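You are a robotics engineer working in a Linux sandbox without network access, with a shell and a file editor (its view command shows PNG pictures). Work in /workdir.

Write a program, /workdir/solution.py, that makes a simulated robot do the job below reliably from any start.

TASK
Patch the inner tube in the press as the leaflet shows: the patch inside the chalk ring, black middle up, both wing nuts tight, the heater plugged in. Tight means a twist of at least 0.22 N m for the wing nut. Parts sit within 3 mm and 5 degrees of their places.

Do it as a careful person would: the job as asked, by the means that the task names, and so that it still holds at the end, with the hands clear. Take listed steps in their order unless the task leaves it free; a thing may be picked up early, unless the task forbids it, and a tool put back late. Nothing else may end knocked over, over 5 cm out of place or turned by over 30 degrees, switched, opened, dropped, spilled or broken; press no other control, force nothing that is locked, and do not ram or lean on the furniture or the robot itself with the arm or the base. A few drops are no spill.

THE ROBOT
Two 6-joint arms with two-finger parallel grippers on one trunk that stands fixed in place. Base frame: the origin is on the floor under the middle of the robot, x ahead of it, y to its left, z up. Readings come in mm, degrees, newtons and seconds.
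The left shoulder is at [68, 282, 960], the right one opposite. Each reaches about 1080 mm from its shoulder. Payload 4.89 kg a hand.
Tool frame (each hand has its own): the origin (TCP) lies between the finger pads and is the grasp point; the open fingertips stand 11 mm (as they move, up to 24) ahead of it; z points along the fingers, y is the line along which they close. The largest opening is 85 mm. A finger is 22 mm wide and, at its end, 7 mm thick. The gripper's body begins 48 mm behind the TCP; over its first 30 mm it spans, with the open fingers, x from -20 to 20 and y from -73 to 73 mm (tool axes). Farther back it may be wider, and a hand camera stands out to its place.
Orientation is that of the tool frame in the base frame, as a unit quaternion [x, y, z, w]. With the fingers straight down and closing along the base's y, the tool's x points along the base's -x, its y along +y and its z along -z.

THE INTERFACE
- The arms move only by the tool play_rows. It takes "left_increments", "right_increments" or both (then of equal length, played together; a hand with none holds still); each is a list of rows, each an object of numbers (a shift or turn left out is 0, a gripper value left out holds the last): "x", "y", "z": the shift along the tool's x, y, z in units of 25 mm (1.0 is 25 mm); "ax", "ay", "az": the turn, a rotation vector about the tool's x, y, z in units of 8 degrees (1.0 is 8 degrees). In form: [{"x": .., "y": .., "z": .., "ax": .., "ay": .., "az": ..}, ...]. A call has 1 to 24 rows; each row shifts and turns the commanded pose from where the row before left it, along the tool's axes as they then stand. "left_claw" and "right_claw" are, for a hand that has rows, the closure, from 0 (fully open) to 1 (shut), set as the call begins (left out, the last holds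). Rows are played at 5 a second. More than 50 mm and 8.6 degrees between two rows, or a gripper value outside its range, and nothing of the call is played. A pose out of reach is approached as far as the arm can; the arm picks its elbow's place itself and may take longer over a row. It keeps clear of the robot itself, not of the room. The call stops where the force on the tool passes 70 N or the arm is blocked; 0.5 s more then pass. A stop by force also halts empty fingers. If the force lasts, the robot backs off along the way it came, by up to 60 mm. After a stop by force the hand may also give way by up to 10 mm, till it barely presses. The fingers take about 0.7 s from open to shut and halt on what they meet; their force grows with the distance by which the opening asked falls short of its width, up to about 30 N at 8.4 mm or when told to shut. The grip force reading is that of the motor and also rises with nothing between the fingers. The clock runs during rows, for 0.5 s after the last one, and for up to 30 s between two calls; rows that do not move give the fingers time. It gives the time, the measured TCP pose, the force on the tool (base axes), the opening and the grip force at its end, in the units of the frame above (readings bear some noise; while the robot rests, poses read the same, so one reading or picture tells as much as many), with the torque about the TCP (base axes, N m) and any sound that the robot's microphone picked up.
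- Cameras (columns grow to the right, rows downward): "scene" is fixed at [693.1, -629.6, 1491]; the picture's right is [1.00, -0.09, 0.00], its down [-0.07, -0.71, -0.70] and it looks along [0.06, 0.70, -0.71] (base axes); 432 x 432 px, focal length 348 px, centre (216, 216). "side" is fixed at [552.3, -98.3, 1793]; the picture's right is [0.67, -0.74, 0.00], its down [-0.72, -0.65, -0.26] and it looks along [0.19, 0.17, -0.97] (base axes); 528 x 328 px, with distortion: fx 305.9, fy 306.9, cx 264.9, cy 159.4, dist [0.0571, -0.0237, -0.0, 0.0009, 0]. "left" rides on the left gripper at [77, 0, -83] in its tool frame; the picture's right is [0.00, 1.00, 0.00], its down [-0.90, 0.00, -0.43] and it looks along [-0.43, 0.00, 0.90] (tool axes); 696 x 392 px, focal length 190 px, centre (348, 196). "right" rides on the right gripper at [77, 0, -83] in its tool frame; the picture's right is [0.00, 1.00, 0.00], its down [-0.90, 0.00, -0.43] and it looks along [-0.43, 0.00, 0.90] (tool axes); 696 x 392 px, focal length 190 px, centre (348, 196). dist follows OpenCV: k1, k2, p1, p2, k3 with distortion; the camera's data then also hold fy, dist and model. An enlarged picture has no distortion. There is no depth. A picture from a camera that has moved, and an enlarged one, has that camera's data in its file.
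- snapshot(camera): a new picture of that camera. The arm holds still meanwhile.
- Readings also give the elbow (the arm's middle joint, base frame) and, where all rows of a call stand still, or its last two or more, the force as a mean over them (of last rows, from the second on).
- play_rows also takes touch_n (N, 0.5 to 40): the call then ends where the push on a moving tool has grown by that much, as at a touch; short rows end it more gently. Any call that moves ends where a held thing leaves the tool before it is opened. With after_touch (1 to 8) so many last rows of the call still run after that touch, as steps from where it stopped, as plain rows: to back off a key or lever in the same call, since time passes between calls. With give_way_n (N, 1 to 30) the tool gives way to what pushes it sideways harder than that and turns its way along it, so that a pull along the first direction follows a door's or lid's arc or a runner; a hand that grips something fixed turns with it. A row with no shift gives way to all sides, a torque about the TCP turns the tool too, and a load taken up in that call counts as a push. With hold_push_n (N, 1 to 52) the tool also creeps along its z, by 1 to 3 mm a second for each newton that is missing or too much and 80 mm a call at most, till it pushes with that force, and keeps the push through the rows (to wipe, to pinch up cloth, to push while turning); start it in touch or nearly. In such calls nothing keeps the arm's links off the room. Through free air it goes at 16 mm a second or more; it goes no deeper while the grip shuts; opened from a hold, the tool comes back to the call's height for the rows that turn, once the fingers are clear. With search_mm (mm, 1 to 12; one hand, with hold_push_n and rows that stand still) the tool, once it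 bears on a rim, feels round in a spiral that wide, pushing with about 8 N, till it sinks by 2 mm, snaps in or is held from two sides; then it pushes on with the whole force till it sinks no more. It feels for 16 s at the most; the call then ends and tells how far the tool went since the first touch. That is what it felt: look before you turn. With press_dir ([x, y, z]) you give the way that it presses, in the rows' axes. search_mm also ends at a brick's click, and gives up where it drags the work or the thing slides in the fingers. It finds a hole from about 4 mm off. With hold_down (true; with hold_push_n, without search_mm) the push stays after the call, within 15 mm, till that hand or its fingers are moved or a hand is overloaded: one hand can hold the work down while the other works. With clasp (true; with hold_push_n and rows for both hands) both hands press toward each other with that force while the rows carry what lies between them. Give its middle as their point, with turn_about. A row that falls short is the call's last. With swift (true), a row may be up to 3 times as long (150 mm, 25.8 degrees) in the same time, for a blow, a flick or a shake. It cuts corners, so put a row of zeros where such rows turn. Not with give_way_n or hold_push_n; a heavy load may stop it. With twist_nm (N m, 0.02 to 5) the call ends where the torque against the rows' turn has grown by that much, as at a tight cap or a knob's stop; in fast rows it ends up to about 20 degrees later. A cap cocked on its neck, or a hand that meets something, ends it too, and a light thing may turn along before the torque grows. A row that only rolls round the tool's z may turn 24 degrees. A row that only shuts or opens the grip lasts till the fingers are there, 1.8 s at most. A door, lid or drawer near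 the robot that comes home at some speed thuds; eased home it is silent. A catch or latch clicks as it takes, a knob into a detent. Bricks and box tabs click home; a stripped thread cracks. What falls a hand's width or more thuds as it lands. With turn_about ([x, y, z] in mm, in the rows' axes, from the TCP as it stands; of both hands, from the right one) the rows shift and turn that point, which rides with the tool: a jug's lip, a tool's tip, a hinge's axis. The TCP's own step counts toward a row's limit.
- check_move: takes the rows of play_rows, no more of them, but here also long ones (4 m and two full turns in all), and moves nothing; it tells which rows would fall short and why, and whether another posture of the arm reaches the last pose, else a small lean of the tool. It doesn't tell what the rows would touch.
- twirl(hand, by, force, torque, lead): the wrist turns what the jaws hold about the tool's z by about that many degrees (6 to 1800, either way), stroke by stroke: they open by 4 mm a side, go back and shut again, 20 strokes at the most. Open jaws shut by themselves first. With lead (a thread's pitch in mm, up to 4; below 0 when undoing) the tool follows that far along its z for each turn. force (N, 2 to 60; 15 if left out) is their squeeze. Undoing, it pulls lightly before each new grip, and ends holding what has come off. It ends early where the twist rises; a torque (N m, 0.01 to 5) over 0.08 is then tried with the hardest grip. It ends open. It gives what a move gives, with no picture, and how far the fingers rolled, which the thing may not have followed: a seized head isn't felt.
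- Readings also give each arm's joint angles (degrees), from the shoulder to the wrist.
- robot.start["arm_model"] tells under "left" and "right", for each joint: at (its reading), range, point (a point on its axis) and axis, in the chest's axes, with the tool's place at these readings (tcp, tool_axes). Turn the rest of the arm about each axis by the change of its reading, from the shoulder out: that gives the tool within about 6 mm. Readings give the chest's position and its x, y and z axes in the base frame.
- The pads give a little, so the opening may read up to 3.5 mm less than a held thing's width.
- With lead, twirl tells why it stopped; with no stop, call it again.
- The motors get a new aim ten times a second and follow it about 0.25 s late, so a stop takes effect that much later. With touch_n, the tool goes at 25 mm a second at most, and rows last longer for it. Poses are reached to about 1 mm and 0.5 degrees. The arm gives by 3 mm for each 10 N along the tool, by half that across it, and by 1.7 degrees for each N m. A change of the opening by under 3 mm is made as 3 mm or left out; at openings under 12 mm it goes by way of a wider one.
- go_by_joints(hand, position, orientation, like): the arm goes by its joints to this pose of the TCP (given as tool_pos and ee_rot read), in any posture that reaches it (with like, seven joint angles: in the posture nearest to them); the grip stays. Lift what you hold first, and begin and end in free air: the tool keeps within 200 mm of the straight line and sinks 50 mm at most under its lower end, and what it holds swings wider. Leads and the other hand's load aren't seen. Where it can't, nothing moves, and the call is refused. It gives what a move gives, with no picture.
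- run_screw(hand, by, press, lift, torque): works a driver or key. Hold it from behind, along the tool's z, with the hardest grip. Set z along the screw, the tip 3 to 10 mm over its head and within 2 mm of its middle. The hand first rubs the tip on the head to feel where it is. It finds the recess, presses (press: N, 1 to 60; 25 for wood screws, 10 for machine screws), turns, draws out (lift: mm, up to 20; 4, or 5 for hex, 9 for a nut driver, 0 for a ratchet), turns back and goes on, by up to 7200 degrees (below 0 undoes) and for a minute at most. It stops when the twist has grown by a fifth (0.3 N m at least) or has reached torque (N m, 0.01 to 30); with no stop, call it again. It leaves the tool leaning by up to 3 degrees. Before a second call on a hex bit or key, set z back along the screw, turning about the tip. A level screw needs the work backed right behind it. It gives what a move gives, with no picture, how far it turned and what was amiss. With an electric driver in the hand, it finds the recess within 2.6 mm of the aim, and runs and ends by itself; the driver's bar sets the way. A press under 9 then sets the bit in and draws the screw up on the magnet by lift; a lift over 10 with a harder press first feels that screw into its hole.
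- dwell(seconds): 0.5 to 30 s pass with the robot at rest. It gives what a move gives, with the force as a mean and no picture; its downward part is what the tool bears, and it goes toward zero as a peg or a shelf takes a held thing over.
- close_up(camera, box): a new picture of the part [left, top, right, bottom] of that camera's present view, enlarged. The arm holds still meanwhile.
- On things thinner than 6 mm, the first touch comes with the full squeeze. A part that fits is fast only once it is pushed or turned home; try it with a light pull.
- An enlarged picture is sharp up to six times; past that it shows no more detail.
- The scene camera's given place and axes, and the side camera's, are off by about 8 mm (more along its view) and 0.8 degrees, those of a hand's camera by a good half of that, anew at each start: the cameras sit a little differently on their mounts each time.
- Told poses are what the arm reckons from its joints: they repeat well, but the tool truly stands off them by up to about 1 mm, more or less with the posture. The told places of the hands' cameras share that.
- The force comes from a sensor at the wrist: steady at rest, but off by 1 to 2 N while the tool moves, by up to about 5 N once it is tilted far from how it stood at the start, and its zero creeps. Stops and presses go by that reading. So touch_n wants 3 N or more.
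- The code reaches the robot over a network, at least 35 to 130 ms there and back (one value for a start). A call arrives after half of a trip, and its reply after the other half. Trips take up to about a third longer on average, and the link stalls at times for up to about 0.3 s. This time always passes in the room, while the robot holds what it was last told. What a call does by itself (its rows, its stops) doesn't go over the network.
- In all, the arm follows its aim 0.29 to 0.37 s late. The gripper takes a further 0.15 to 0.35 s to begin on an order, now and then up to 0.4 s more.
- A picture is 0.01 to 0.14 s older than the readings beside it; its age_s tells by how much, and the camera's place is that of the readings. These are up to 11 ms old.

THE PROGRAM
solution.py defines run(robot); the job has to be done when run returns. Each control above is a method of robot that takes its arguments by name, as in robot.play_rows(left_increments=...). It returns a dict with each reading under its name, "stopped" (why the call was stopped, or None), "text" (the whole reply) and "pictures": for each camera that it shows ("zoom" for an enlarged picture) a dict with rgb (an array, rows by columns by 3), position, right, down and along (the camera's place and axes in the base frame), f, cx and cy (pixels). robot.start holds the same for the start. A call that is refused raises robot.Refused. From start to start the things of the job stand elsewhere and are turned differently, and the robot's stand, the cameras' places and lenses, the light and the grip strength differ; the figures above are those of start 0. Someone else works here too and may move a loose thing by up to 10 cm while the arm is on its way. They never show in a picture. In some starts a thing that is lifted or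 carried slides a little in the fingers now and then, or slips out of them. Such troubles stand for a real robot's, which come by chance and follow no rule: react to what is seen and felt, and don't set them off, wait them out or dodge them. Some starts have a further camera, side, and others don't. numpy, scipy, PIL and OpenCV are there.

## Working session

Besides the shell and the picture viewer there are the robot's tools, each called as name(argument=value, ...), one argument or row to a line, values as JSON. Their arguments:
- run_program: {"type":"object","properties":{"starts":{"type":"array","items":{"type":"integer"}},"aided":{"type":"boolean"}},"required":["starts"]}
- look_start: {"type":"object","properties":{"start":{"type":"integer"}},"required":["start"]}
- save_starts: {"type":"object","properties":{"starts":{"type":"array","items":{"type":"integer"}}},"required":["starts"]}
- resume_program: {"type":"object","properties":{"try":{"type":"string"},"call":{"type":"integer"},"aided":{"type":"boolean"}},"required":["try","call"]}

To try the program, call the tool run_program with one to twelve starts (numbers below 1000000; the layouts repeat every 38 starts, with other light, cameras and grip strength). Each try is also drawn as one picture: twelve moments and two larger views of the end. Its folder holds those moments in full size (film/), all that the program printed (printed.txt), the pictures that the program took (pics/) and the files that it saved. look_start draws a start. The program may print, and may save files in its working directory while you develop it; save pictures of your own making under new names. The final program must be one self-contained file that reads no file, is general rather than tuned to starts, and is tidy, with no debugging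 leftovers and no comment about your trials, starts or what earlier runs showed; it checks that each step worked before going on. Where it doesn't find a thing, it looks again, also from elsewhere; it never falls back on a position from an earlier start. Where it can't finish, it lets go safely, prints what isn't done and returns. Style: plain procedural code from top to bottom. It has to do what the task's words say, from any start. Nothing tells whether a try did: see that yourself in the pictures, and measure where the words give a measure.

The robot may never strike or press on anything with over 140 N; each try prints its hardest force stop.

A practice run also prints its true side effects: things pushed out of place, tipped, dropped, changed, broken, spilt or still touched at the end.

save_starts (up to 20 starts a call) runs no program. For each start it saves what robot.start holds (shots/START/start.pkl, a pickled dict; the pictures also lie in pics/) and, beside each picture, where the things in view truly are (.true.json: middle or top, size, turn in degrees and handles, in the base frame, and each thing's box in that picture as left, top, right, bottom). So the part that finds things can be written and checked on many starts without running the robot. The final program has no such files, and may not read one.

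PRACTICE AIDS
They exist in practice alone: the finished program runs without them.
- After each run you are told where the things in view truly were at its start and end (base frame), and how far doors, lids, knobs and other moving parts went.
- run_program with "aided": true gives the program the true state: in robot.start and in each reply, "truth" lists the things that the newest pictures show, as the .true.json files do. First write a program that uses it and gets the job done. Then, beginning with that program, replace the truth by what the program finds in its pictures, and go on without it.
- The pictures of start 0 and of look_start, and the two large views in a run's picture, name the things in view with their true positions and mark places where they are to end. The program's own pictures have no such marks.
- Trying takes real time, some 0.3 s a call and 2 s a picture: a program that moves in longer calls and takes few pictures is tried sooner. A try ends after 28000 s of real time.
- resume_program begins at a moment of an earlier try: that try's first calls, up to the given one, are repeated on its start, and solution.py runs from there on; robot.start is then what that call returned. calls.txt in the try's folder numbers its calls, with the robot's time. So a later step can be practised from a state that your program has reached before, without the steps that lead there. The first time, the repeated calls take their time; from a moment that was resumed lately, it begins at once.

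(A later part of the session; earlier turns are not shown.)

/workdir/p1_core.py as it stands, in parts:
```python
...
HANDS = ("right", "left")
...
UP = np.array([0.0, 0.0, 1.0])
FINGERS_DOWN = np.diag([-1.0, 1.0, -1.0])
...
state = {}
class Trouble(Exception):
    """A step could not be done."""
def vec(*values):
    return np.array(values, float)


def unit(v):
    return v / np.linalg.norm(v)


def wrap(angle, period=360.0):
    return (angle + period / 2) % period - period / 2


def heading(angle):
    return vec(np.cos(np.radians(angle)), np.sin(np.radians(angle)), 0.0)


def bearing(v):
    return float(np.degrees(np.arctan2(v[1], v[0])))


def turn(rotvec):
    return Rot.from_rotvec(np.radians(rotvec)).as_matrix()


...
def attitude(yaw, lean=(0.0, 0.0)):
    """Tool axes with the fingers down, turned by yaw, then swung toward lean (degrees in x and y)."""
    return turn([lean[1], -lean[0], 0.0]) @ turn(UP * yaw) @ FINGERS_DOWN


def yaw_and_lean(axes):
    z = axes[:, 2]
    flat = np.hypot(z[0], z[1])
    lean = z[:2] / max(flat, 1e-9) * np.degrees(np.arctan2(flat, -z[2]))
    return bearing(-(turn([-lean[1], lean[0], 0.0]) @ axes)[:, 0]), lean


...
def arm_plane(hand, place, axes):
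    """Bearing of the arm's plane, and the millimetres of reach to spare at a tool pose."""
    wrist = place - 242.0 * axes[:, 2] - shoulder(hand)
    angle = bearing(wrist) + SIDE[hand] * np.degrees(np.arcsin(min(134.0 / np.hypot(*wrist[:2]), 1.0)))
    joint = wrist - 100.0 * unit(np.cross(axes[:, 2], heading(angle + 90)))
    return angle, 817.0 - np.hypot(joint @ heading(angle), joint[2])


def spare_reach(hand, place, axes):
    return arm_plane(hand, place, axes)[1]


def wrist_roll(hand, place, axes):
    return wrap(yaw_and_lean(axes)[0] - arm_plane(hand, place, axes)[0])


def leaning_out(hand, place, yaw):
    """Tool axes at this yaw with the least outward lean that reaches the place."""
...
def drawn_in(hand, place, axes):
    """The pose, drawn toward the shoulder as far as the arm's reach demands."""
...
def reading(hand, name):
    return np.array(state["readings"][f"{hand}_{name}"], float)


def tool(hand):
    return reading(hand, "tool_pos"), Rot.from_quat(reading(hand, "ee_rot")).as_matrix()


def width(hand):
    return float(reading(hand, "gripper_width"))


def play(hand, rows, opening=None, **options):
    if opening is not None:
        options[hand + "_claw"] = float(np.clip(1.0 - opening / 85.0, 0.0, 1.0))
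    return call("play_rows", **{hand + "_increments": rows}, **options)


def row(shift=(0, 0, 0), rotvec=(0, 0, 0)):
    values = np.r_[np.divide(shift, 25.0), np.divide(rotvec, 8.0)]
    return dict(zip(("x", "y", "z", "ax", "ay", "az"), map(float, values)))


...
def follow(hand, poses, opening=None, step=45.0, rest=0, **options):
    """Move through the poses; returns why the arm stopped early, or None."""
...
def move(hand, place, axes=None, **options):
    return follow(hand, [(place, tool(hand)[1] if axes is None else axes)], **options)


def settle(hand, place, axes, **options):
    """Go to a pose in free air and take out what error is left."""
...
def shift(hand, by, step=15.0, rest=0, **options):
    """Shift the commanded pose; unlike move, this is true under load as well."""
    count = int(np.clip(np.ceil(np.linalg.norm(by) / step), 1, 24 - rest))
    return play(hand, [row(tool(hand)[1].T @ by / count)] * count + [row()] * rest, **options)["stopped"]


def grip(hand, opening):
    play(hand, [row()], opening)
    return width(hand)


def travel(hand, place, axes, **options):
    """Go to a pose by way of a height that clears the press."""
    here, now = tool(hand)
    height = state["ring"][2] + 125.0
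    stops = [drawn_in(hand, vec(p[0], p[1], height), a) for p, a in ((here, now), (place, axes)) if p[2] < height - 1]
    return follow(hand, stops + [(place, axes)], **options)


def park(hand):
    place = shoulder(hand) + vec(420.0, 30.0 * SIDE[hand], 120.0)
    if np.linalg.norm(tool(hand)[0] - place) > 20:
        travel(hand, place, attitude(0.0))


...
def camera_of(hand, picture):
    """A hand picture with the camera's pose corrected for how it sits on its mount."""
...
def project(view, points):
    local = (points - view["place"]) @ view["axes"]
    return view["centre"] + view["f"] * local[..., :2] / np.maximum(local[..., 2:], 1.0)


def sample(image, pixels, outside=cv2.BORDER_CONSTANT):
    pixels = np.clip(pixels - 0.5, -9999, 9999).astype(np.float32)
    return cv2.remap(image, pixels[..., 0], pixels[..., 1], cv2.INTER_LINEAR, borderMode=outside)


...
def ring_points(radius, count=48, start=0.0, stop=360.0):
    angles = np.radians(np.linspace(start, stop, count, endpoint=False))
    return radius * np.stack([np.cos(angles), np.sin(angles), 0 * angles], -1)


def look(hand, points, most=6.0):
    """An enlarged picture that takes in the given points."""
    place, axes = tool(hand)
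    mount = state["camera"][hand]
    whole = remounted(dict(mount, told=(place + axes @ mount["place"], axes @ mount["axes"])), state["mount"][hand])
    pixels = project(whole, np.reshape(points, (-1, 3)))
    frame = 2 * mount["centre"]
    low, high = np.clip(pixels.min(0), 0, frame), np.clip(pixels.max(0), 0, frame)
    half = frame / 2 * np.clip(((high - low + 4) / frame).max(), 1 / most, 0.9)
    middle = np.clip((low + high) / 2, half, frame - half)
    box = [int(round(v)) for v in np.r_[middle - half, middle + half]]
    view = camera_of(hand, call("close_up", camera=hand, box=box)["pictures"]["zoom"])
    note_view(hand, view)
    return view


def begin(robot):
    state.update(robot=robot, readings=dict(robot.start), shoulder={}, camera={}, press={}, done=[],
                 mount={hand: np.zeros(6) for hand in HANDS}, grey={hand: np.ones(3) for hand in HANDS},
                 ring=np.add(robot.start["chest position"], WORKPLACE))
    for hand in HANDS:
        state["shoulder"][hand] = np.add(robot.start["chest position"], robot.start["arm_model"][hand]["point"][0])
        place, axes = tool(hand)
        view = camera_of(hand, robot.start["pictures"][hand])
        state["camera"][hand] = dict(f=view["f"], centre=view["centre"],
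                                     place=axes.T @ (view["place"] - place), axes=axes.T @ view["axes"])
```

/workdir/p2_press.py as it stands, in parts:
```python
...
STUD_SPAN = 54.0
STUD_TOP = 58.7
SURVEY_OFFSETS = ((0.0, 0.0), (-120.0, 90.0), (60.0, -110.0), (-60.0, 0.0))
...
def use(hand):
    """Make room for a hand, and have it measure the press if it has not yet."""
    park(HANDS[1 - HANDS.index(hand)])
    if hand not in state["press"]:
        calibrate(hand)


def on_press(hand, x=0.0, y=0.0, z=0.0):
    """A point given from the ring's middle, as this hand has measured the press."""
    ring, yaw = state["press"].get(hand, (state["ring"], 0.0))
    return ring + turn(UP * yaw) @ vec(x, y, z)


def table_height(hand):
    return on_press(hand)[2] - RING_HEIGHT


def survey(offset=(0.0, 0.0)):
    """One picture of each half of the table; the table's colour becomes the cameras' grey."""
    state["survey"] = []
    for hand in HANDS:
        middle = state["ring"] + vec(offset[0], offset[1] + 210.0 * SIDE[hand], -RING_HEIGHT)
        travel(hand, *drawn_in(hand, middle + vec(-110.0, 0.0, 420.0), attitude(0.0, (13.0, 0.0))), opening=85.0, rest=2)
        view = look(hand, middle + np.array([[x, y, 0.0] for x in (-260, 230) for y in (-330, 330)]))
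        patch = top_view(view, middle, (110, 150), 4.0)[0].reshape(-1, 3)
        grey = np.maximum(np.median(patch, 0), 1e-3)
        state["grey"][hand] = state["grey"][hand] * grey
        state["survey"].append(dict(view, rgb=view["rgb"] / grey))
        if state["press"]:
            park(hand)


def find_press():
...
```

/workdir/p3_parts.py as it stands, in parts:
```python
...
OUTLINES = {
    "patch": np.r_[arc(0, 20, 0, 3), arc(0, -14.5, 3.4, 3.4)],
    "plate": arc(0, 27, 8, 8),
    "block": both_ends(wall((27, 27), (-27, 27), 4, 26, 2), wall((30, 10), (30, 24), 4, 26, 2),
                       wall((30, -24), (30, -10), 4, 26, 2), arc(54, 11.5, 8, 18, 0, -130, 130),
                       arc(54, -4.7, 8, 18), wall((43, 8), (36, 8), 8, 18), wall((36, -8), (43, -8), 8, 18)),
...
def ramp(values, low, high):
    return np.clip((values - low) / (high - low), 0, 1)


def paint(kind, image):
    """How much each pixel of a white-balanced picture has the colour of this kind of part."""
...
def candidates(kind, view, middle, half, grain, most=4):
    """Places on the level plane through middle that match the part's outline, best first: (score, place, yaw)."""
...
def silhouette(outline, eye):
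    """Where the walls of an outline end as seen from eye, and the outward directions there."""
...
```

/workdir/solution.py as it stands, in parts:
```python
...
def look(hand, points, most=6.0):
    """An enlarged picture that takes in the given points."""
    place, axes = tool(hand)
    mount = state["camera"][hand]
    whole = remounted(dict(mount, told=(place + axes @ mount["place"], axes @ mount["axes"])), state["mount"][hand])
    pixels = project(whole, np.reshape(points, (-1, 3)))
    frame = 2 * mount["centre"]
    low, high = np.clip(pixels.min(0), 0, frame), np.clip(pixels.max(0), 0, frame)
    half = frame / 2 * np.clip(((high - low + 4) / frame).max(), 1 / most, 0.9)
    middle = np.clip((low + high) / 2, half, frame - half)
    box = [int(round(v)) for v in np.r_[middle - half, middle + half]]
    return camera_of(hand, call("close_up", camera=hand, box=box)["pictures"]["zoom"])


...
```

View /workdir/m1.png

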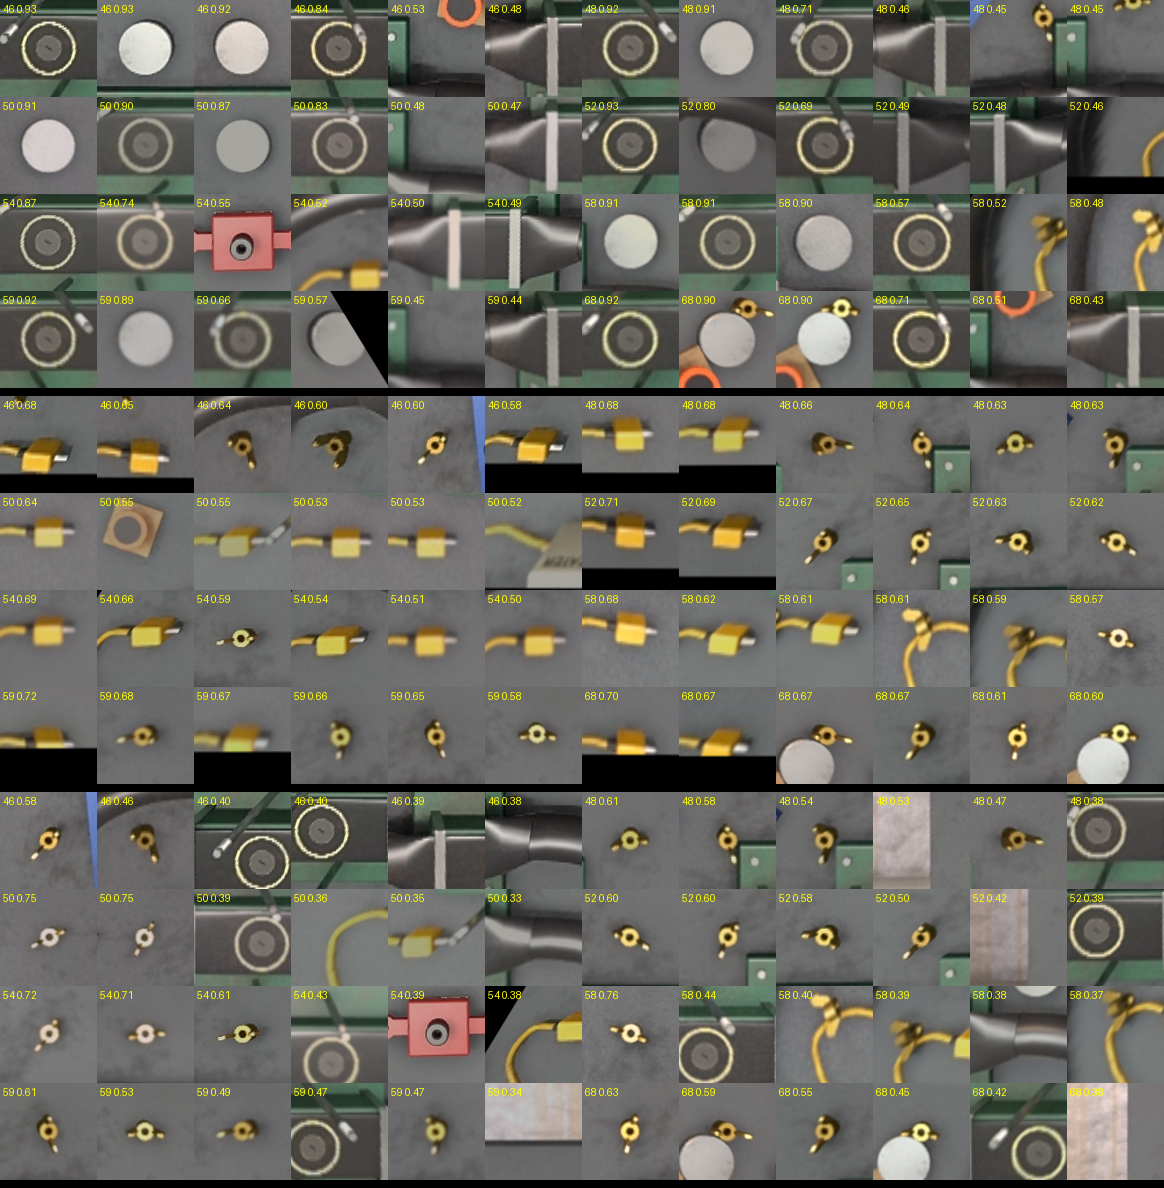

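```bash
cd /workdir && sed -i '/note_view/d' p1_core.py && python3 - <<'EOF'
s=open('/workdir/p1_core.py').read()
s=s.replace('''    view = camera_of(hand, call("close_up", camera=hand, box=box)["pictures"]["zoom"])
    return view
''','''    return camera_of(hand, call("close_up", camera=hand, box=box)["pictures"]["zoom"])
''')
open('/workdir/p1_core.py','w').write(s)
EOF
cat > p4_fetch.py <<'EOF'


# ---------------------------------------------------------------- finding and taking a part

# width between the fingers, opening asked to hold it, height of the fingertips over its underside
GRIPS = {"patch": (40.0, 37.0, 0.0), "plate": (54.0, 46.0, 1.5), "block": (54.0, 0.0, 6.0),
         "bar": (38.0, 0.0, 2.0), "nut": (17.0, 0.0, 3.0), "plug": (18.0, 0.0, 1.5)}
SEATS = {"patch": 0.0, "plate": 3.0, "block": 11.0, "bar": 37.0}
BAR_TOP = 47.0
SOCKET_TOP = 55.0
REST_HEIGHT = 20.0
PLUG_LEAN = 55.0
ON_TABLE = vec(10, 10, 0.01, 0.01, 0.01, 15)


def press_boxes():
    """What stands on the press by now, as boxes (middle x, half x, half y, top) from the ring's middle."""
    boxes = [(0, 36, 90, 3)] + [(end * STUD_SPAN, 5, 5, STUD_TOP) for end in (-1, 1)]
    if "block" in state["done"]:
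        boxes += [(0, 30, 27, 37), (0, 68, 19, BAR_TOP), (0, 11, 11, SOCKET_TOP)]
    return boxes + [(nut["end"] * STUD_SPAN, 20, 20, 76) for nut in state["nuts"]]


def blanked(view, points):
    rgb = view["rgb"].copy()
    cv2.fillConvexPoly(rgb, cv2.convexHull(np.clip(project(view, points), -9999, 9999).astype(np.int32)), (0, 0, 0))
    return dict(view, rgb=rgb)


def without_press(hand, view):
    for middle, half_x, half_y, top in press_boxes():
        view = blanked(view, np.array([on_press(hand, middle + x, y, z) for x in (-half_x, half_x)
                                       for y in (-half_y, half_y) for z in (-20, top)]))
    return view


def levels(hand, kind):
    return [table_height(hand) + z for z in ((REST_HEIGHT, 0.0) if kind == "patch" else (0.0,))]


def likely_places(kind):
    """Where the survey pictures show something like the part, likeliest first."""
    middle, found, places = state["ring"] + vec(5, -25, 0), [], []
    for view in state["survey"]:
        for level in levels("right", kind):
            found += candidates(kind, without_press("right", view), vec(*middle[:2], level), (240, 495),
                                2.5 if kind in ("block", "bar") else 1.5)
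    for score, place, _ in sorted(found, key=lambda c: -c[0]):
        if all(np.linalg.norm((place - other)[:2]) > 25 for other in places + state["emptied"].get(kind, [])):
            places.append(place)
            note("likely", kind, score, place)
    return places[:3]


def finger_reach(opening):
    """How far the fingertips stand ahead of the TCP."""
    return float(np.interp(opening, (0, 18, 40, 55, 85), (23.8, 24.1, 22.3, 20.0, 10.8)))


def grasp_pose(kind, place, yaw, pitch):
    """The tool's pose to take a part that lies at place, tipped by pitch about the line along which it closes."""
    span, _, height = GRIPS[kind]
    axes = attitude(yaw, pitch * heading(yaw)[:2])
    tips = place + UP * (height + 11.0 * abs(np.sin(np.radians(pitch)))) + heading(yaw) * pitch / 9.0
    return tips - axes[:, 2] * finger_reach(span), axes


def pitch_needed(hand, kind):
    """How far this hand has to be tipped in order to bring the part onto the press."""
    if kind not in SEATS:
        return -PLUG_LEAN if kind == "plug" else 0.0
    over_studs = on_press(hand, z=STUD_TOP + 8)
    return next((p for p in range(30) if spare_reach(hand, *grasp_pose(kind, over_studs, 0.0, p)) > 3), 30)


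def hand_for(kind, place, wanted):
    """The hand that reaches the part and then the press with the least tipping; wanted wins a tie."""
    def cost(hand):
        short = 12.0 - spare_reach(hand, vec(*place[:2], place[2] + 70), FINGERS_DOWN)
        return 5 * max(short, 0.0) + max(pitch_needed(hand, kind), 0.0) + 0.5 * (hand != wanted)

    return wanted if kind == "plug" else min(HANDS, key=cost)


def pin_yaw(view, place, yaw):
    """Of the plug's two ends, the one without the yellow cord."""
    yellow = paint("plug", view["rgb"]) * ramp(view["rgb"][..., 1] - view["rgb"][..., 2], 0.1, 0.3)
    amounts = [sample(yellow, project(view, place + UP * 6 + np.array(
        [ring_points(r, 12, end - 25, end + 25) for r in range(22, 42, 2)]))).mean() for end in (yaw, yaw + 180)]
    return yaw + 180 * (amounts[0] > amounts[1])


def inspect(hand, kind, near):
    """Look closely around a place: (how sure, the part's place, its yaw, the picture)."""
    travel(hand, *drawn_in(hand, vec(*near[:2], table_height(hand) + 170), attitude(0.0)), opening=85.0, rest=2)
    view = look(hand, near + ring_points(135.0, 8))
    table, found = without_press(hand, view), []
    for level in levels(hand, kind):
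        for score, place, yaw in candidates(kind, table, vec(*near[:2], level), 150, 1.5 if kind in SEATS else 1.0, 2):
            for other in (0, 90) if kind == "plug" else (0,):
                quality, fitted, axes = fit(kind, view, place, turn(UP * (yaw + other)), ON_TABLE)
                found.append(((score + quality) / 2, fitted, bearing(axes[:, 0])))
                note("inspect", kind, score, quality, fitted, found[-1][2])
    sure, place, yaw = max(found, key=lambda f: f[0])
    return sure, place, pin_yaw(view, place, yaw) if kind == "plug" else yaw, view


def find(kind, wanted, near):
    """Where the part lies: (hand, place, yaw, picture). Looks near first, then all over the table."""
    for offset, least in zip(SURVEY_OFFSETS + ((0.0, 0.0),), (0.55, 0.48, 0.42, 0.36, 0.3)):
        if least < 0.55:
            survey(offset)
        for guess in near + likely_places(kind):
            for _ in range(2):
                hand = hand_for(kind, guess, wanted)
                use(hand)
                sure, place, yaw, view = inspect(hand, kind, guess)
                state["emptied"].setdefault(kind, []).append(guess)
                if sure < least:
                    break
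                if hand == hand_for(kind, place, wanted):
                    return hand, place, yaw, view
                guess = place
        near = []
    raise Trouble(f"the {kind} was not found")


def hand_points(opening):
    """Points on the fingers, the gripper's body and the camera, in the tool frame."""
    fingers = [(x, side * y, z) for x in (-11, 0, 11) for side in (-1, 1) for y, z in
               ((opening / 2, 22), (opening / 2 + 8, 22), (opening / 2 + 12, 0), (opening / 2 + 20, -20), (60, -35))]
    body = [(x, y, z) for x in (-20, 0, 20) for y in np.linspace(-73, 73, 13) for z in (-48, -70)]
    camera = [(x, y, -70) for x in range(30, 106, 12) for y in range(-30, 31, 12)]
    return np.array(fingers + body + camera, float)


def press_clearance(hand, place, axes, opening):
    points = (place + hand_points(opening) @ axes.T - on_press(hand)) @ turn(UP * state["press"][hand][1])
    return min(np.linalg.norm(np.maximum(np.abs(points - (middle, 0, -100)) - (half_x, half_y, top + 100), 0), axis=1).min()
               for middle, half_x, half_y, top in press_boxes())


def clutter(view):
    """How much each pixel differs from the bare table: coloured or bright things stand in the fingers' way."""
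    high, low = view["rgb"].max(2), view["rgb"].min(2)
    return np.maximum(ramp((high - low) / (high + 0.15), 0.12, 0.22), ramp(low, 1.5, 1.8)).astype(np.float32)


def best_grasp(hand, kind, place, yaw, view):
    """The tool's turn from the part's own yaw, and the opening, that leave the hand the most room."""
    outline, frame = OUTLINES[kind], turn(UP * yaw)
    busy = clutter(blanked(view, place + silhouette(outline, (view["place"] - place) @ frame)[0] @ frame.T))
    turns = {"patch": range(0, 360, 15), "plate": range(0, 360, 15), "plug": (180,),
             "nut": [end + t for end in (0, 180) for t in (0, -13, 13, -26, 26)]}.get(kind, (0, 180))
    span, pitch, options = GRIPS[kind][0], pitch_needed(hand, kind), []
    for extra in turns:
        at, axes = grasp_pose(kind, place, yaw + extra, pitch)
        for room in (14.0, 7.0):
            prints = np.array([[place + heading(yaw + extra) * x + heading(yaw + extra + 90) * side * y + UP * 4
                                for x in np.linspace(-13, 13, 9) for side in (-1, 1)]
                               for y in np.linspace(span / 2 + 2, (span + room) / 2 + 10, 6)])
            blocked = sample(busy, project(view, prints)).mean() * (kind != "patch")
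            roll = abs(wrist_roll(hand, at, axes))
            cost = (30 * blocked + max(10 - press_clearance(hand, at, axes, span + room), 0) + 1 / room * 5
                    + max(3 - spare_reach(hand, at + UP * 50, axes), 0) + roll / 300 + 50 * (roll > 170)
                    + abs(wrap(extra, 180)) / 40 * (kind == "nut"))
            options.append((cost, extra, span + room))
    note("grasp", kind, sorted(options)[:3])
    return min(options)[1:]


def holds(hand, kind):
    span, asked, _ = GRIPS[kind]
    return max(span - 4.5, asked + 0.3) < width(hand) < span + 2.5


def take(hand, kind, place, yaw, extra, opening):
    """Look once more from close by, grip the part and lift it a little; returns its pose in the tool frame, or None."""
    pitch = pitch_needed(hand, kind)
    at, axes = grasp_pose(kind, place, yaw + extra, pitch)
    hover = max(table_height(hand) + 50.0 - place[2], 25.0)
    travel(hand, *drawn_in(hand, at + UP * hover, axes), opening=opening, rest=2)
    view = look(hand, place + ring_points(np.abs(OUTLINES[kind][:, :2]).max() + 18, 8))
    quality, fitted, frame = fit(kind, view, place, turn(UP * yaw), ON_TABLE)
    note("hover", kind, quality, fitted, fitted - place, wrap(bearing(frame[:, 0]) - yaw))
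    if quality < 0.22 or np.linalg.norm(fitted - place) > 6:
        return None
    if kind not in ("patch", "plate"):
        yaw = bearing(frame[:, 0])
    at, axes = grasp_pose(kind, fitted, yaw + extra, pitch)
    settle(hand, *drawn_in(hand, at + UP * hover, axes))
    if move(hand, at, axes, step=4.0, touch_n=4.0) and tool(hand)[0][2] > at[2] + 3:
        shift(hand, UP * 30)
        return None
    grip(hand, GRIPS[kind][1])
    note("gripped", kind, width(hand), reading(hand, "gripper_force"), tool(hand)[0] - at, reading(hand, "wrist_force"))
    at, axes = tool(hand)
    if not holds(hand, kind):
        grip(hand, opening)
        shift(hand, UP * 30)
        return None
    symmetry = extra if kind in ("patch", "plate") else 0 if kind == "plug" else extra - wrap(extra, 180)
    return axes.T @ (fitted - at) * [1, 0, 1], axes.T @ turn(UP * (yaw + symmetry))


def tool_for(held, place, frame):
    """The tool's pose that puts the held part at place with the axes frame."""
    axes = frame @ held[1].T
    return place - axes @ held[0], axes


def carry(hand, place, axes):
    """Bring the held part low over the table to the press, then up and over; False if it is lost on the way."""
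    here, now = tool(hand)
    away = (here - state["ring"]) * [1, 1, 0]
    stops = [drawn_in(hand, here + UP * 55, now)]
    if np.linalg.norm(away) > 190:
        stops.append(drawn_in(hand, here + UP * 55 - away + unit(away) * 170, now))
    return not (follow(hand, stops, step=25.0) or travel(hand, place, axes, step=25.0))


def held_pose(hand, kind, held):
    """The part's pose in the tool frame as the hand's camera shows it; it may have slid or tipped."""
    at, axes = tool(hand)
    place, frame = at + axes @ held[0], axes @ held[1]
    outline = OUTLINES[kind]
    view = look(hand, place + np.c_[outline[:, :2] * 1.3, outline[:, 5]] @ frame.T)
    freedom = vec(6, 1, 6, 0.5, 0.5, 0.5) if kind == "plug" else vec(6, 1, 3, 1, 10, 1.5)
    quality, fitted, tipped = fit(kind, view, place, frame, freedom)
    note("held", kind, quality, width(hand), frame.T @ (fitted - place), Rot.from_matrix(frame.T @ tipped).as_rotvec(degrees=True))
    if quality < 0.35 or kind == "plate":
        return held
    return axes.T @ (fitted - at), axes.T @ tipped


def fetch(kind, wanted, place_of, frame_of):
    """Find the part, take it and bring it to the pose that place_of and frame_of give for the hand."""
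    near = []
    for _ in range(8):
        hand, place, yaw, view = find(kind, wanted, near)
        held = take(hand, kind, place, yaw, *best_grasp(hand, kind, place, yaw, view))
        if held is not None and carry(hand, *tool_for(held, place_of(hand), frame_of(hand))) and holds(hand, kind):
            return hand, held
        near = [vec(*tool(hand)[0][:2], place[2])]
    raise Trouble(f"the {kind} could not be picked up")
EOF
cat > p5_job.py <<'EOF'


# ---------------------------------------------------------------- the stack

NUDGES = [np.zeros(3)] + list(ring_points(1.3, 4)) + list(ring_points(2.4, 6, 30, 390))


def press_frame(hand, yaw=0.0):
    return turn(UP * (state["press"][hand][1] + yaw))


def lower(hand, kind, held, seat, frame, clear):
    """Lower the held part from clear above its seat, feeling round if it catches; True once it sits."""
    for nudge in NUDGES:
        if not holds(hand, kind):
            return False
        held = held_pose(hand, kind, held)
        place, axes = tool_for(held, seat + nudge, frame)
        if spare_reach(hand, place + UP * clear, axes) < 1:
            tipped = leaning_out(hand, place + UP * clear, yaw_and_lean(axes)[0])
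            place, axes = tool_for(held, seat + nudge, tipped @ held[1])
        settle(hand, place + UP * clear, axes)
        note_truth(kind, seat + nudge + UP * clear)
        move(hand, place - UP * 4, axes, step=2.5, touch_n=4.0)
        gap = tool(hand)[0][2] - place[2]
        note("lowered", kind, gap, reading(hand, "wrist_force"))
        if gap < 2.2:
            return True
        shift(hand, UP * (clear - gap), rest=1)
    return False


def seat_error(hand, kind, seat):
    """How the released part lies: (how well it is seen, its place)."""
    view = look(hand, seat + ring_points(np.abs(OUTLINES[kind][:, :2]).max() + 20, 8))
    quality, place, frame = fit(kind, view, seat, press_frame(hand), ON_TABLE)
    note("placed", kind, quality, place - seat, bearing(frame[:, 0]))
    note_truth(kind, seat)
    return quality, place


def stack(kind):
    """Put the patch, the plate, the block or the bar on its seat in the press."""
    clear = STUD_TOP + 5 - SEATS[kind] - 8 * (kind == "block") if kind in ("block", "bar") else 14.0
    opening = GRIPS[kind][0] + 14

    def over_seat(hand):
        return on_press(hand, z=SEATS[kind] + clear)

    hand, held = fetch(kind, "right", over_seat, press_frame)
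    for _ in range(5):
        seat = on_press(hand, z=SEATS[kind])
        if not lower(hand, kind, held, seat, press_frame(hand), clear):
            raise Trouble(f"the {kind} does not go onto its seat")
        grip(hand, opening)
        shift(hand, UP * 35, rest=2)
        quality, place = seat_error(hand, kind, seat)
        if quality > 0.45 and np.linalg.norm(place - seat) < (2.0 if kind in ("block", "bar") else 1.3):
            return
        held = take(hand, kind, place, 0.0, 0, opening)
        if held is None:
            break
        shift(hand, UP * clear, rest=1)
    raise Trouble(f"the {kind} does not sit in its place")


# ---------------------------------------------------------------- the wing nuts

THREAD_PITCH = 1.25
NUT_START = STUD_TOP - 3.6
TIGHT = 0.33
AROUND_WINGS = 50.0


def roll(hand, degrees, opening, sink=0.0, rest=0, **options):
    """Set the fingers, then roll the wrist clockwise as seen from above."""
    count = int(max(1, np.ceil(abs(degrees) / 23)))
    rows = [row()] + [row((0, 0, sink / count), (0, 0, degrees / count))] * count + [row()] * rest
    return play(hand, rows, opening, **options)["stopped"]


def nut_pose(nut, yaw):
    hand = nut["hand"]
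    hub = on_press(hand, nut["end"] * STUD_SPAN, 0.0, nut["height"] + 6.5)
    ahead = finger_reach(GRIPS["nut"][0]) + GRIPS["nut"][2] - 6.5
    axes = leaning_out(hand, hub + UP * ahead, yaw)
    return hub - axes[:, 2] * ahead, axes


def stroke_start(nut):
    """The tool's pose with the pads beside the wings and half a turn of the wrist in hand."""
    plane = arm_plane(nut["hand"], *nut_pose(nut, 0.0))[0]
    return nut_pose(nut, plane + np.clip(90 + wrap(nut["wings"] - plane - 90, 180), 10, 170))


def wind_back(nut):
    hand = nut["hand"]
    place, axes = stroke_start(nut)
    if np.linalg.norm(tool(hand)[0] - place) > 10:
        use(hand)
        travel(hand, *drawn_in(hand, place + UP * 25, axes), opening=AROUND_WINGS)
        move(hand, place, axes, step=4.0, touch_n=5.0)
    else:
        roll(hand, wrist_roll(hand, *tool(hand)) - wrist_roll(hand, place, axes), AROUND_WINGS)
    if np.linalg.norm(tool(hand)[0] - place) > 0.7:
        settle(hand, place, axes)


def stroke(nut):
    """Half a turn of the nut by its hub; True if the twist rose on the way."""
    hand = nut["hand"]
    wind_back(nut)
    before = wrist_roll(hand, *tool(hand))
    stopped = roll(hand, 180.0, 0.0, THREAD_PITCH / 2, twist_nm=0.15)
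    turned = before - wrist_roll(hand, *tool(hand))
    nut["wings"] = yaw_and_lean(tool(hand)[1])[0]
    nut["turned"] += turned
    nut["height"] = max(nut["height"] - THREAD_PITCH * turned / 360, BAR_TOP)
    note("stroke", nut["end"], nut["turned"], width(hand), reading(hand, "wrist_force"), reading(hand, "wrist_torque"))
    if not holds(hand, "nut"):
        raise Trouble("a wing nut came off its stud")
    return bool(stopped)


def leave(nut):
    hand = nut["hand"]
    grip(hand, AROUND_WINGS)
    move(hand, *drawn_in(hand, tool(hand)[0] + UP * 30, tool(hand)[1]))


def start_nut(end):
    """Put a wing nut on the near (-1) or far (1) stud and turn it till its thread holds against a light pull."""
    stud = on_press("right", end * STUD_SPAN, 0.0, NUT_START)
    wanted = max(HANDS, key=lambda h: min(spare_reach(h, stud + UP * 27, FINGERS_DOWN), -3))

    def over_stud(hand):
        return on_press(hand, end * STUD_SPAN, 0.0, NUT_START + 8)

    hand, held = fetch("nut", wanted, over_stud, press_frame)
    if not lower(hand, "nut", held, over_stud(hand) - UP * 8, press_frame(hand), 8.0):
        raise Trouble("a wing nut does not go onto its stud")
    nut = dict(hand=hand, end=end, height=NUT_START, wings=state["press"][hand][1], turned=0.0)
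    state["nuts"].append(nut)
    for _ in range(4):
        for _ in range(3):
            stroke(nut)
        if shift(hand, UP * 3, step=1.0, touch_n=4.0):
            return nut
        shift(hand, UP * -5, step=1.0, touch_n=4.0)
        nut.update(height=NUT_START, turned=0.0)
    raise Trouble("a wing nut does not take its thread")


def run_down(nut, gap=None):
    """Turn the nut down till it is gap above the bar or, without gap, till it bears on the bar."""
    for _ in range(20):
        if gap is not None and nut["height"] < BAR_TOP + gap + THREAD_PITCH / 2:
            return
        if stroke(nut) and nut["height"] < BAR_TOP + 2.0:
            return
    raise Trouble("a wing nut does not come down on the bar")


def tighten(nut):
    """Turn in small steps till the wrist measures the twist wanted; returns how far the nut's grip had to go."""
    hand = nut["hand"]
    for attempt in range(6):
        wind_back(nut)
        slack = play(hand, [row()] * 3, 0.0) and reading(hand, "wrist_torque")[2]
        for step in range(1, 35):
            play(hand, [row(rotvec=(0, 0, 5.0))] + [row()] * 2)
            twist = reading(hand, "wrist_torque")[2] - slack
            if twist > TIGHT:
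                break
        note("tighten", nut["end"], step * 5, twist, slack, width(hand), reading(hand, "wrist_force"), state["readings"].get("sound"))
        nut["wings"] = yaw_and_lean(tool(hand)[1])[0] + 17.0
        if twist > TIGHT:
            return
    raise Trouble("a wing nut does not get tight")


def fasten():
    """Both nuts come down before either is tightened, so that the stack stays level."""
    first = start_nut(-1)
    run_down(first, gap=0.6)
    leave(first)
    second = start_nut(1)
    for nut in (second, first):
        run_down(nut)
        leave(nut)
        note_truth("nut", on_press("right", nut["end"] * STUD_SPAN, 0, BAR_TOP))
    for nut in (second, first, second):
        tighten(nut)
        leave(nut)


# ---------------------------------------------------------------- the plug

PIN_TIP = vec(26.0, 0.0, 9.0)
PIN_DEPTH = 12.0
PIN_DOWN = np.array([[0.0, 0.0, -1.0], [0.0, -1.0, 0.0], [-1.0, 0.0, 0.0]]).T


def pin_tip(hand, held):
    place, axes = tool(hand)
    return place + axes @ (held[0] + held[1] @ PIN_TIP)


def feel(hand, held, point):
    """Bring the pin down on a point of the socket and press lightly; returns how high its tip stays."""
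    place, axes = tool_for(held, point - PIN_DOWN @ PIN_TIP, PIN_DOWN)
    settle(hand, place + UP * 5, axes)
    note_truth("plug", point + UP * 5)
    move(hand, place - UP * 9, axes, step=1.5, touch_n=3.0)
    first = pin_tip(hand, held)[2]
    shift(hand, UP * -2.0, step=1.0, rest=2)
    note("feel", point - on_press(hand, z=SOCKET_TOP), first - point[2], pin_tip(hand, held) - point, reading(hand, "wrist_force"))
    return pin_tip(hand, held)[2]


def insert(hand, held):
    """Find the socket's hole by touch and push the plug home; True if it then holds against a light pull."""
    held = held_pose(hand, "plug", held)
    socket = on_press(hand, z=SOCKET_TOP)
    rim = feel(hand, held, socket + vec(0, 7.5, 0))
    shift(hand, UP * 7)
    for aside in (0.0, -2.5, 2.5, -5.0, 5.0, -7.5, 7.5):
        if feel(hand, held, vec(socket[0] + aside, socket[1], rim)) < rim - 2.0:
            break
        shift(hand, UP * 7)
    else:
        return False
    if abs(aside) > 2:
        shift(hand, UP * 10)
        tipped = turn((0.0, np.degrees(np.arcsin(-aside / PIN_TIP[0])), 0.0))
        held = held[0] + held[1] @ (np.eye(3) - tipped) @ vec(0, 0, PIN_TIP[2]), held[1] @ tipped
        if feel(hand, held, vec(*socket[:2], rim)) > rim - 2.0:
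            return False
    for _ in range(30):
        force = reading(hand, "wrist_force") - state["free"]
        depth = rim - pin_tip(hand, held)[2]
        note("push", depth, force, reading(hand, "wrist_torque"), state["readings"].get("sound"))
        if force[2] > 35:
            break
        shift(hand, vec(*np.clip(force[:2] / 15, -0.5, 0.5), -1.2), rest=2)
    note_truth("plug", socket)
    shift(hand, UP * force[2] / 3.0, step=3.0, rest=2)
    note("relaxed", rim - pin_tip(hand, held)[2], reading(hand, "wrist_force") - state["free"])
    return depth > PIN_DEPTH - 2


def plug_in():
    def over_socket(hand):
        return on_press(hand, z=SOCKET_TOP + 12) - PIN_DOWN @ PIN_TIP

    for _ in range(3):
        hand, held = fetch("plug", "right", over_socket, lambda hand: PIN_DOWN)
        play(hand, [row()] * 3)
        state["free"] = reading(hand, "wrist_force")
        home = insert(hand, held)
        grip(hand, 45.0)
        shift(hand, tool(hand)[1][:, 2] * -70)
        note_truth("plug", on_press(hand, z=SOCKET_TOP))
        if home:
            return
    raise Trouble("the plug does not go home")


# ---------------------------------------------------------------- the job

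def let_go():
    """Set down whatever a hand still holds, and take both hands away."""
    for hand in HANDS:
        if reading(hand, "gripper_force") > 2 and width(hand) > 3:
            shift(hand, UP * (table_height(hand) - tool(hand)[0][2]), step=8.0, touch_n=4.0)
            grip(hand, width(hand) + 16)
        park(hand)


def run(robot):
    begin(robot)
    steps = ("patch", "plate", "block", "bar", "wing nuts", "plug")
    try:
        find_press()
        for step in steps:
            note("STEP", step)
            if step in SEATS:
                stack(step)
            elif step == "plug":
                plug_in()
            else:
                fasten()
            state["done"].append(step)
    except (Trouble, robot.Refused) as trouble:
        print(f"Stopped because {trouble}. Not done:", ", ".join(steps[len(state["done"]):]))
    let_go()
EOF
python3 - <<'EOF'
s=open('/workdir/p1_core.py').read()
s=s.replace('press={}, done=[],','press={}, done=[], nuts=[],')
open('/workdir/p1_core.py','w').write(s)
s=open('/workdir/p2_press.py').read()
s=s.replace('    state["survey"] = []\n','    state.update(survey=[], emptied={})\n')
open('/workdir/p2_press.py','w').write(s)
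EOF
cat > dev.py <<'EOF'

import pickle, traceback, os
np.set_printoptions(precision=2,suppress=True,linewidth=200)
NAMES={'patch':'rubber patch','plate':'mould plate','block':'heater block','bar':'clamp bar','nut':'wing nut','plug':'heater plug'}
HALF={'patch':1.5,'plate':4,'block':22,'bar':5,'nut':10,'plug':25}
def fmt(v):
    if isinstance(v,(float,np.floating)): return '%.2f'%v
    if isinstance(v,np.ndarray): return '['+' '.join(('%.2f' if abs(x)<3 else '%.1f')%x for x in v.ravel())+']'
    if isinstance(v,(list,tuple)): return '('+' '.join(fmt(x) for x in v)+')'
    return str(v)
def note(*a):
    with open('log.txt','a') as f: f.write('%.0f #%d '%(state['readings']['clock'],state.get('calls',0))+' '.join(fmt(x) for x in a)+'\n')
def note_truth(kind,ref):
    if 'truth' not in state['readings']: return
    for cam in (state.get('last_hand','right'),'scene'):
        T=[t for t in call('snapshot',camera=cam)['truth'] if NAMES[kind] in t['name']]
        if T: break
    if not T: return note('  truth',kind,'unseen')
    t=min(T,key=lambda t:np.linalg.norm(np.array(t['centre'])-ref))
    note('  truth',kind,np.array(t['centre'])-UP*HALF[kind]-ref,'yaw',t.get('yaw'),'tilt',t.get('tilt'))
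_call=call
def call(name,**k):
    state['calls']=state.get('calls',0)+1
    r=_call(name,**k)
    if name=='close_up': state['last_hand']=k['camera']
    if 'sound' in r['text'].lower() or 'heard' in r['text'].lower() or 'microphone' in r['text'].lower():
        note('  SOUND',[l for l in r['text'].split('\n') if any(w in l.lower() for w in('sound','heard','microphone'))][0][:150])
    return r
_look=look
def look(hand,points,most=6.0):
    v=_look(hand,points,most); v['n']=state['calls']
    with open('views.pkl','ab') as f: pickle.dump(dict({k:x for k,x in v.items() if k!='rgb'},grey=state['grey'][hand],hand=hand,tool=tool(hand),truth=state['readings'].get('truth')),f)
    return v
_fit=fit
def fit(kind,view,place,axes,freedom,*a):
    r=_fit(kind,view,place,axes,freedom,*a)
    with open('fits.pkl','ab') as f: pickle.dump(dict(kind=kind,n=view.get('n'),start=(place,axes),freedom=freedom,result=r),f)
    return r
def save_state(tag):
    with open('state_%s.pkl'%tag,'wb') as f: pickle.dump({k:v for k,v in state.items() if k not in('robot','readings','survey')},f)
_run=run
def run(robot):
    try: _run(robot)
    except Exception:
        note(traceback.format_exc()); print('CRASH',traceback.format_exc()[-300:])
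    save_state('end')
EOF
cat > build.sh <<'EOF'
#!/bin/bash
# build.sh dev [extra.py] | final
cd /workdir
if [ "$1" = final ]; then cat p1_core.py p2_press.py p3_parts.py p4_fetch.py p5_job.py | grep -v '^ *note\(_truth\)\?(' > solution.py
else cat p1_core.py p2_press.py p3_parts.py p4_fetch.py p5_job.py dev.py $2 > solution.py; fi
python3 -m py_compile solution.py && python3 -m pyflakes solution.py 2>/dev/null | head; wc -l solution.py
EOF
chmod +x build.sh && ./build.sh dev
```

```text
1130 solution.py
```

run_program(
  starts=[28,0,9],
  aided=true,
)

```text
start 28: the program ran to its end; ended at 732 s after 512 calls; force stops 0; side effects: none; picture: runs/023_start28/film.png
truly, at the start (base frame, mm): rubber patch middle [538.0, 110.0, 761.0], turned -87.0 degrees; round mould plate middle [587.0, -30.0, 744.0], turned -20.0 degrees; heater block middle [567.0, 292.0, 762.0], turned -45.0 degrees; clamp bar middle [703.0, -272.0, 745.0], turned 19.0 degrees; wing nut middle [618.0, -151.0, 750.0], turned 5.0 degrees; wing nut middle [639.0, -101.0, 750.0], turned -95.0 degrees; heater plug middle [833.0, -61.0, 749.0], turned 84.0 degrees; blue plug middle [676.0, 538.0, 746.0], turned -90.0 degrees; patch rest middle [538.0, 110.0, 750.0], turned -87.0 degrees; blue plug middle [676.0, 584.0, 746.0], turned -90.0 degrees; blue lead middle [579.0, 561.0, 743.0]; orange plug middle [676.0, 636.0, 746.0], turned -90.0 degrees
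truly, at the end (base frame, mm): rubber patch middle [689.0, 35.0, 781.0], turned -117.0 degrees; round mould plate middle [692.0, 35.0, 787.0], turned -48.0 degrees; heater block middle [690.0, 35.0, 813.0], turned -90.0 degrees; clamp bar middle [690.0, 35.0, 822.0], turned 90.0 degrees; wing nut middle [636.0, 35.0, 837.0], turned -151.0 degrees; wing nut middle [744.0, 35.0, 837.0], turned 118.0 degrees; heater plug middle [831.0, -46.0, 754.0], turned -55.0 degrees; blue lead middle [579.0, 561.0, 743.0]; blue plug middle [676.0, 538.0, 746.0], turned -90.0 degrees; orange lead middle [579.0, 659.0, 743.0]; blue plug middle [676.0, 584.0, 746.0], turned -90.0 degrees; orange plug middle [676.0, 636.0, 746.0], turned -90.0 degrees

start 0: the program ran to its end; ended at 962 s after 585 calls; force stops 0; side effects: none; picture: runs/023_start0/film.png
truly, at the start (base frame, mm): rubber patch middle [625.0, 129.0, 761.0], turned -68.0 degrees; round mould plate middle [695.0, 226.0, 744.0], turned -110.0 degrees; heater block middle [655.0, 346.0, 762.0], turned -139.0 degrees; clamp bar middle [672.0, -249.0, 745.0], turned 61.0 degrees; wing nut middle [634.0, -76.0, 750.0], turned -149.0 degrees; wing nut middle [637.0, 67.0, 750.0], turned 177.0 degrees; heater plug middle [939.0, -129.0, 749.0], turned 91.0 degrees; patch rest middle [625.0, 129.0, 750.0], turned -68.0 degrees; blue lead middle [679.0, 511.0, 743.0]; blue plug middle [776.0, 488.0, 746.0], turned -90.0 degrees; blue plug middle [776.0, 534.0, 746.0], turned -90.0 degrees; orange lead middle [679.0, 609.0, 743.0]; orange plug middle [776.0, 586.0, 746.0], turned -90.0 degrees
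truly, at the end (base frame, mm): rubber patch middle [789.0, -15.0, 781.0], turned -106.0 degrees; round mould plate middle [791.0, -15.0, 787.0], turned -153.0 degrees; heater block middle [790.0, -15.0, 813.0], turned -91.0 degrees; clamp bar middle [791.0, -14.0, 822.0], turned 90.0 degrees; wing nut middle [736.0, -15.0, 837.0], turned 167.0 degrees; wing nut middle [844.0, -15.0, 837.0], turned 144.0 degrees; heater plug middle [932.0, -72.0, 753.0], turned -85.0 degrees; blue lead middle [679.0, 511.0, 743.0]; orange lead middle [679.0, 609.0, 743.0]
Stopped because the plug could not be picked up. Not done: plug

start 9: the program ran to its end; ended at 901 s after 564 calls; force stops 0; side effects: none; picture: runs/023_start9/film.png
truly, at the start (base frame, mm): rubber patch middle [613.0, 39.0, 761.0], turned -117.0 degrees; round mould plate middle [638.0, -78.0, 744.0], turned -4.0 degrees; heater block middle [668.0, 202.0, 762.0], turned 168.0 degrees; clamp bar middle [737.0, -324.0, 745.0], turned 155.0 degrees; wing nut middle [563.0, -114.0, 750.0], turned -161.0 degrees; wing nut middle [625.0, -278.0, 750.0], turned -158.0 degrees; heater plug middle [860.0, -193.0, 749.0], turned 90.0 degrees; patch rest middle [613.0, 39.0, 750.0], turned -117.0 degrees; blue lead middle [629.0, 461.0, 743.0]; blue plug middle [726.0, 438.0, 746.0], turned -90.0 degrees
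truly, at the end (base frame, mm): rubber patch middle [739.0, -65.0, 781.0], turned -141.0 degrees; round mould plate middle [741.0, -65.0, 787.0], turned -17.0 degrees; heater block middle [740.0, -65.0, 813.0], turned 90.0 degrees; clamp bar middle [739.0, -65.0, 822.0], turned 90.0 degrees; wing nut middle [686.0, -65.0, 838.0], turned 4.0 degrees; wing nut middle [557.0, -197.0, 748.0], turned 2.0 degrees; heater plug middle [860.0, -193.0, 749.0], turned 90.0 degrees; blue lead middle [629.0, 461.0, 743.0]; orange lead middle [629.0, 559.0, 743.0]; blue plug middle [726.0, 438.0, 746.0], turned -90.0 degrees; blue plug middle [726.0, 484.0, 746.0], turned -90.0 degrees; orange plug middle [726.0, 536.0, 746.0], turned -90.0 degrees; orange plug middle [726.0, 582.0, 746.0], turned -90.0 degrees
Stopped because the nut could not be picked up. Not done: wing nuts, plug
```

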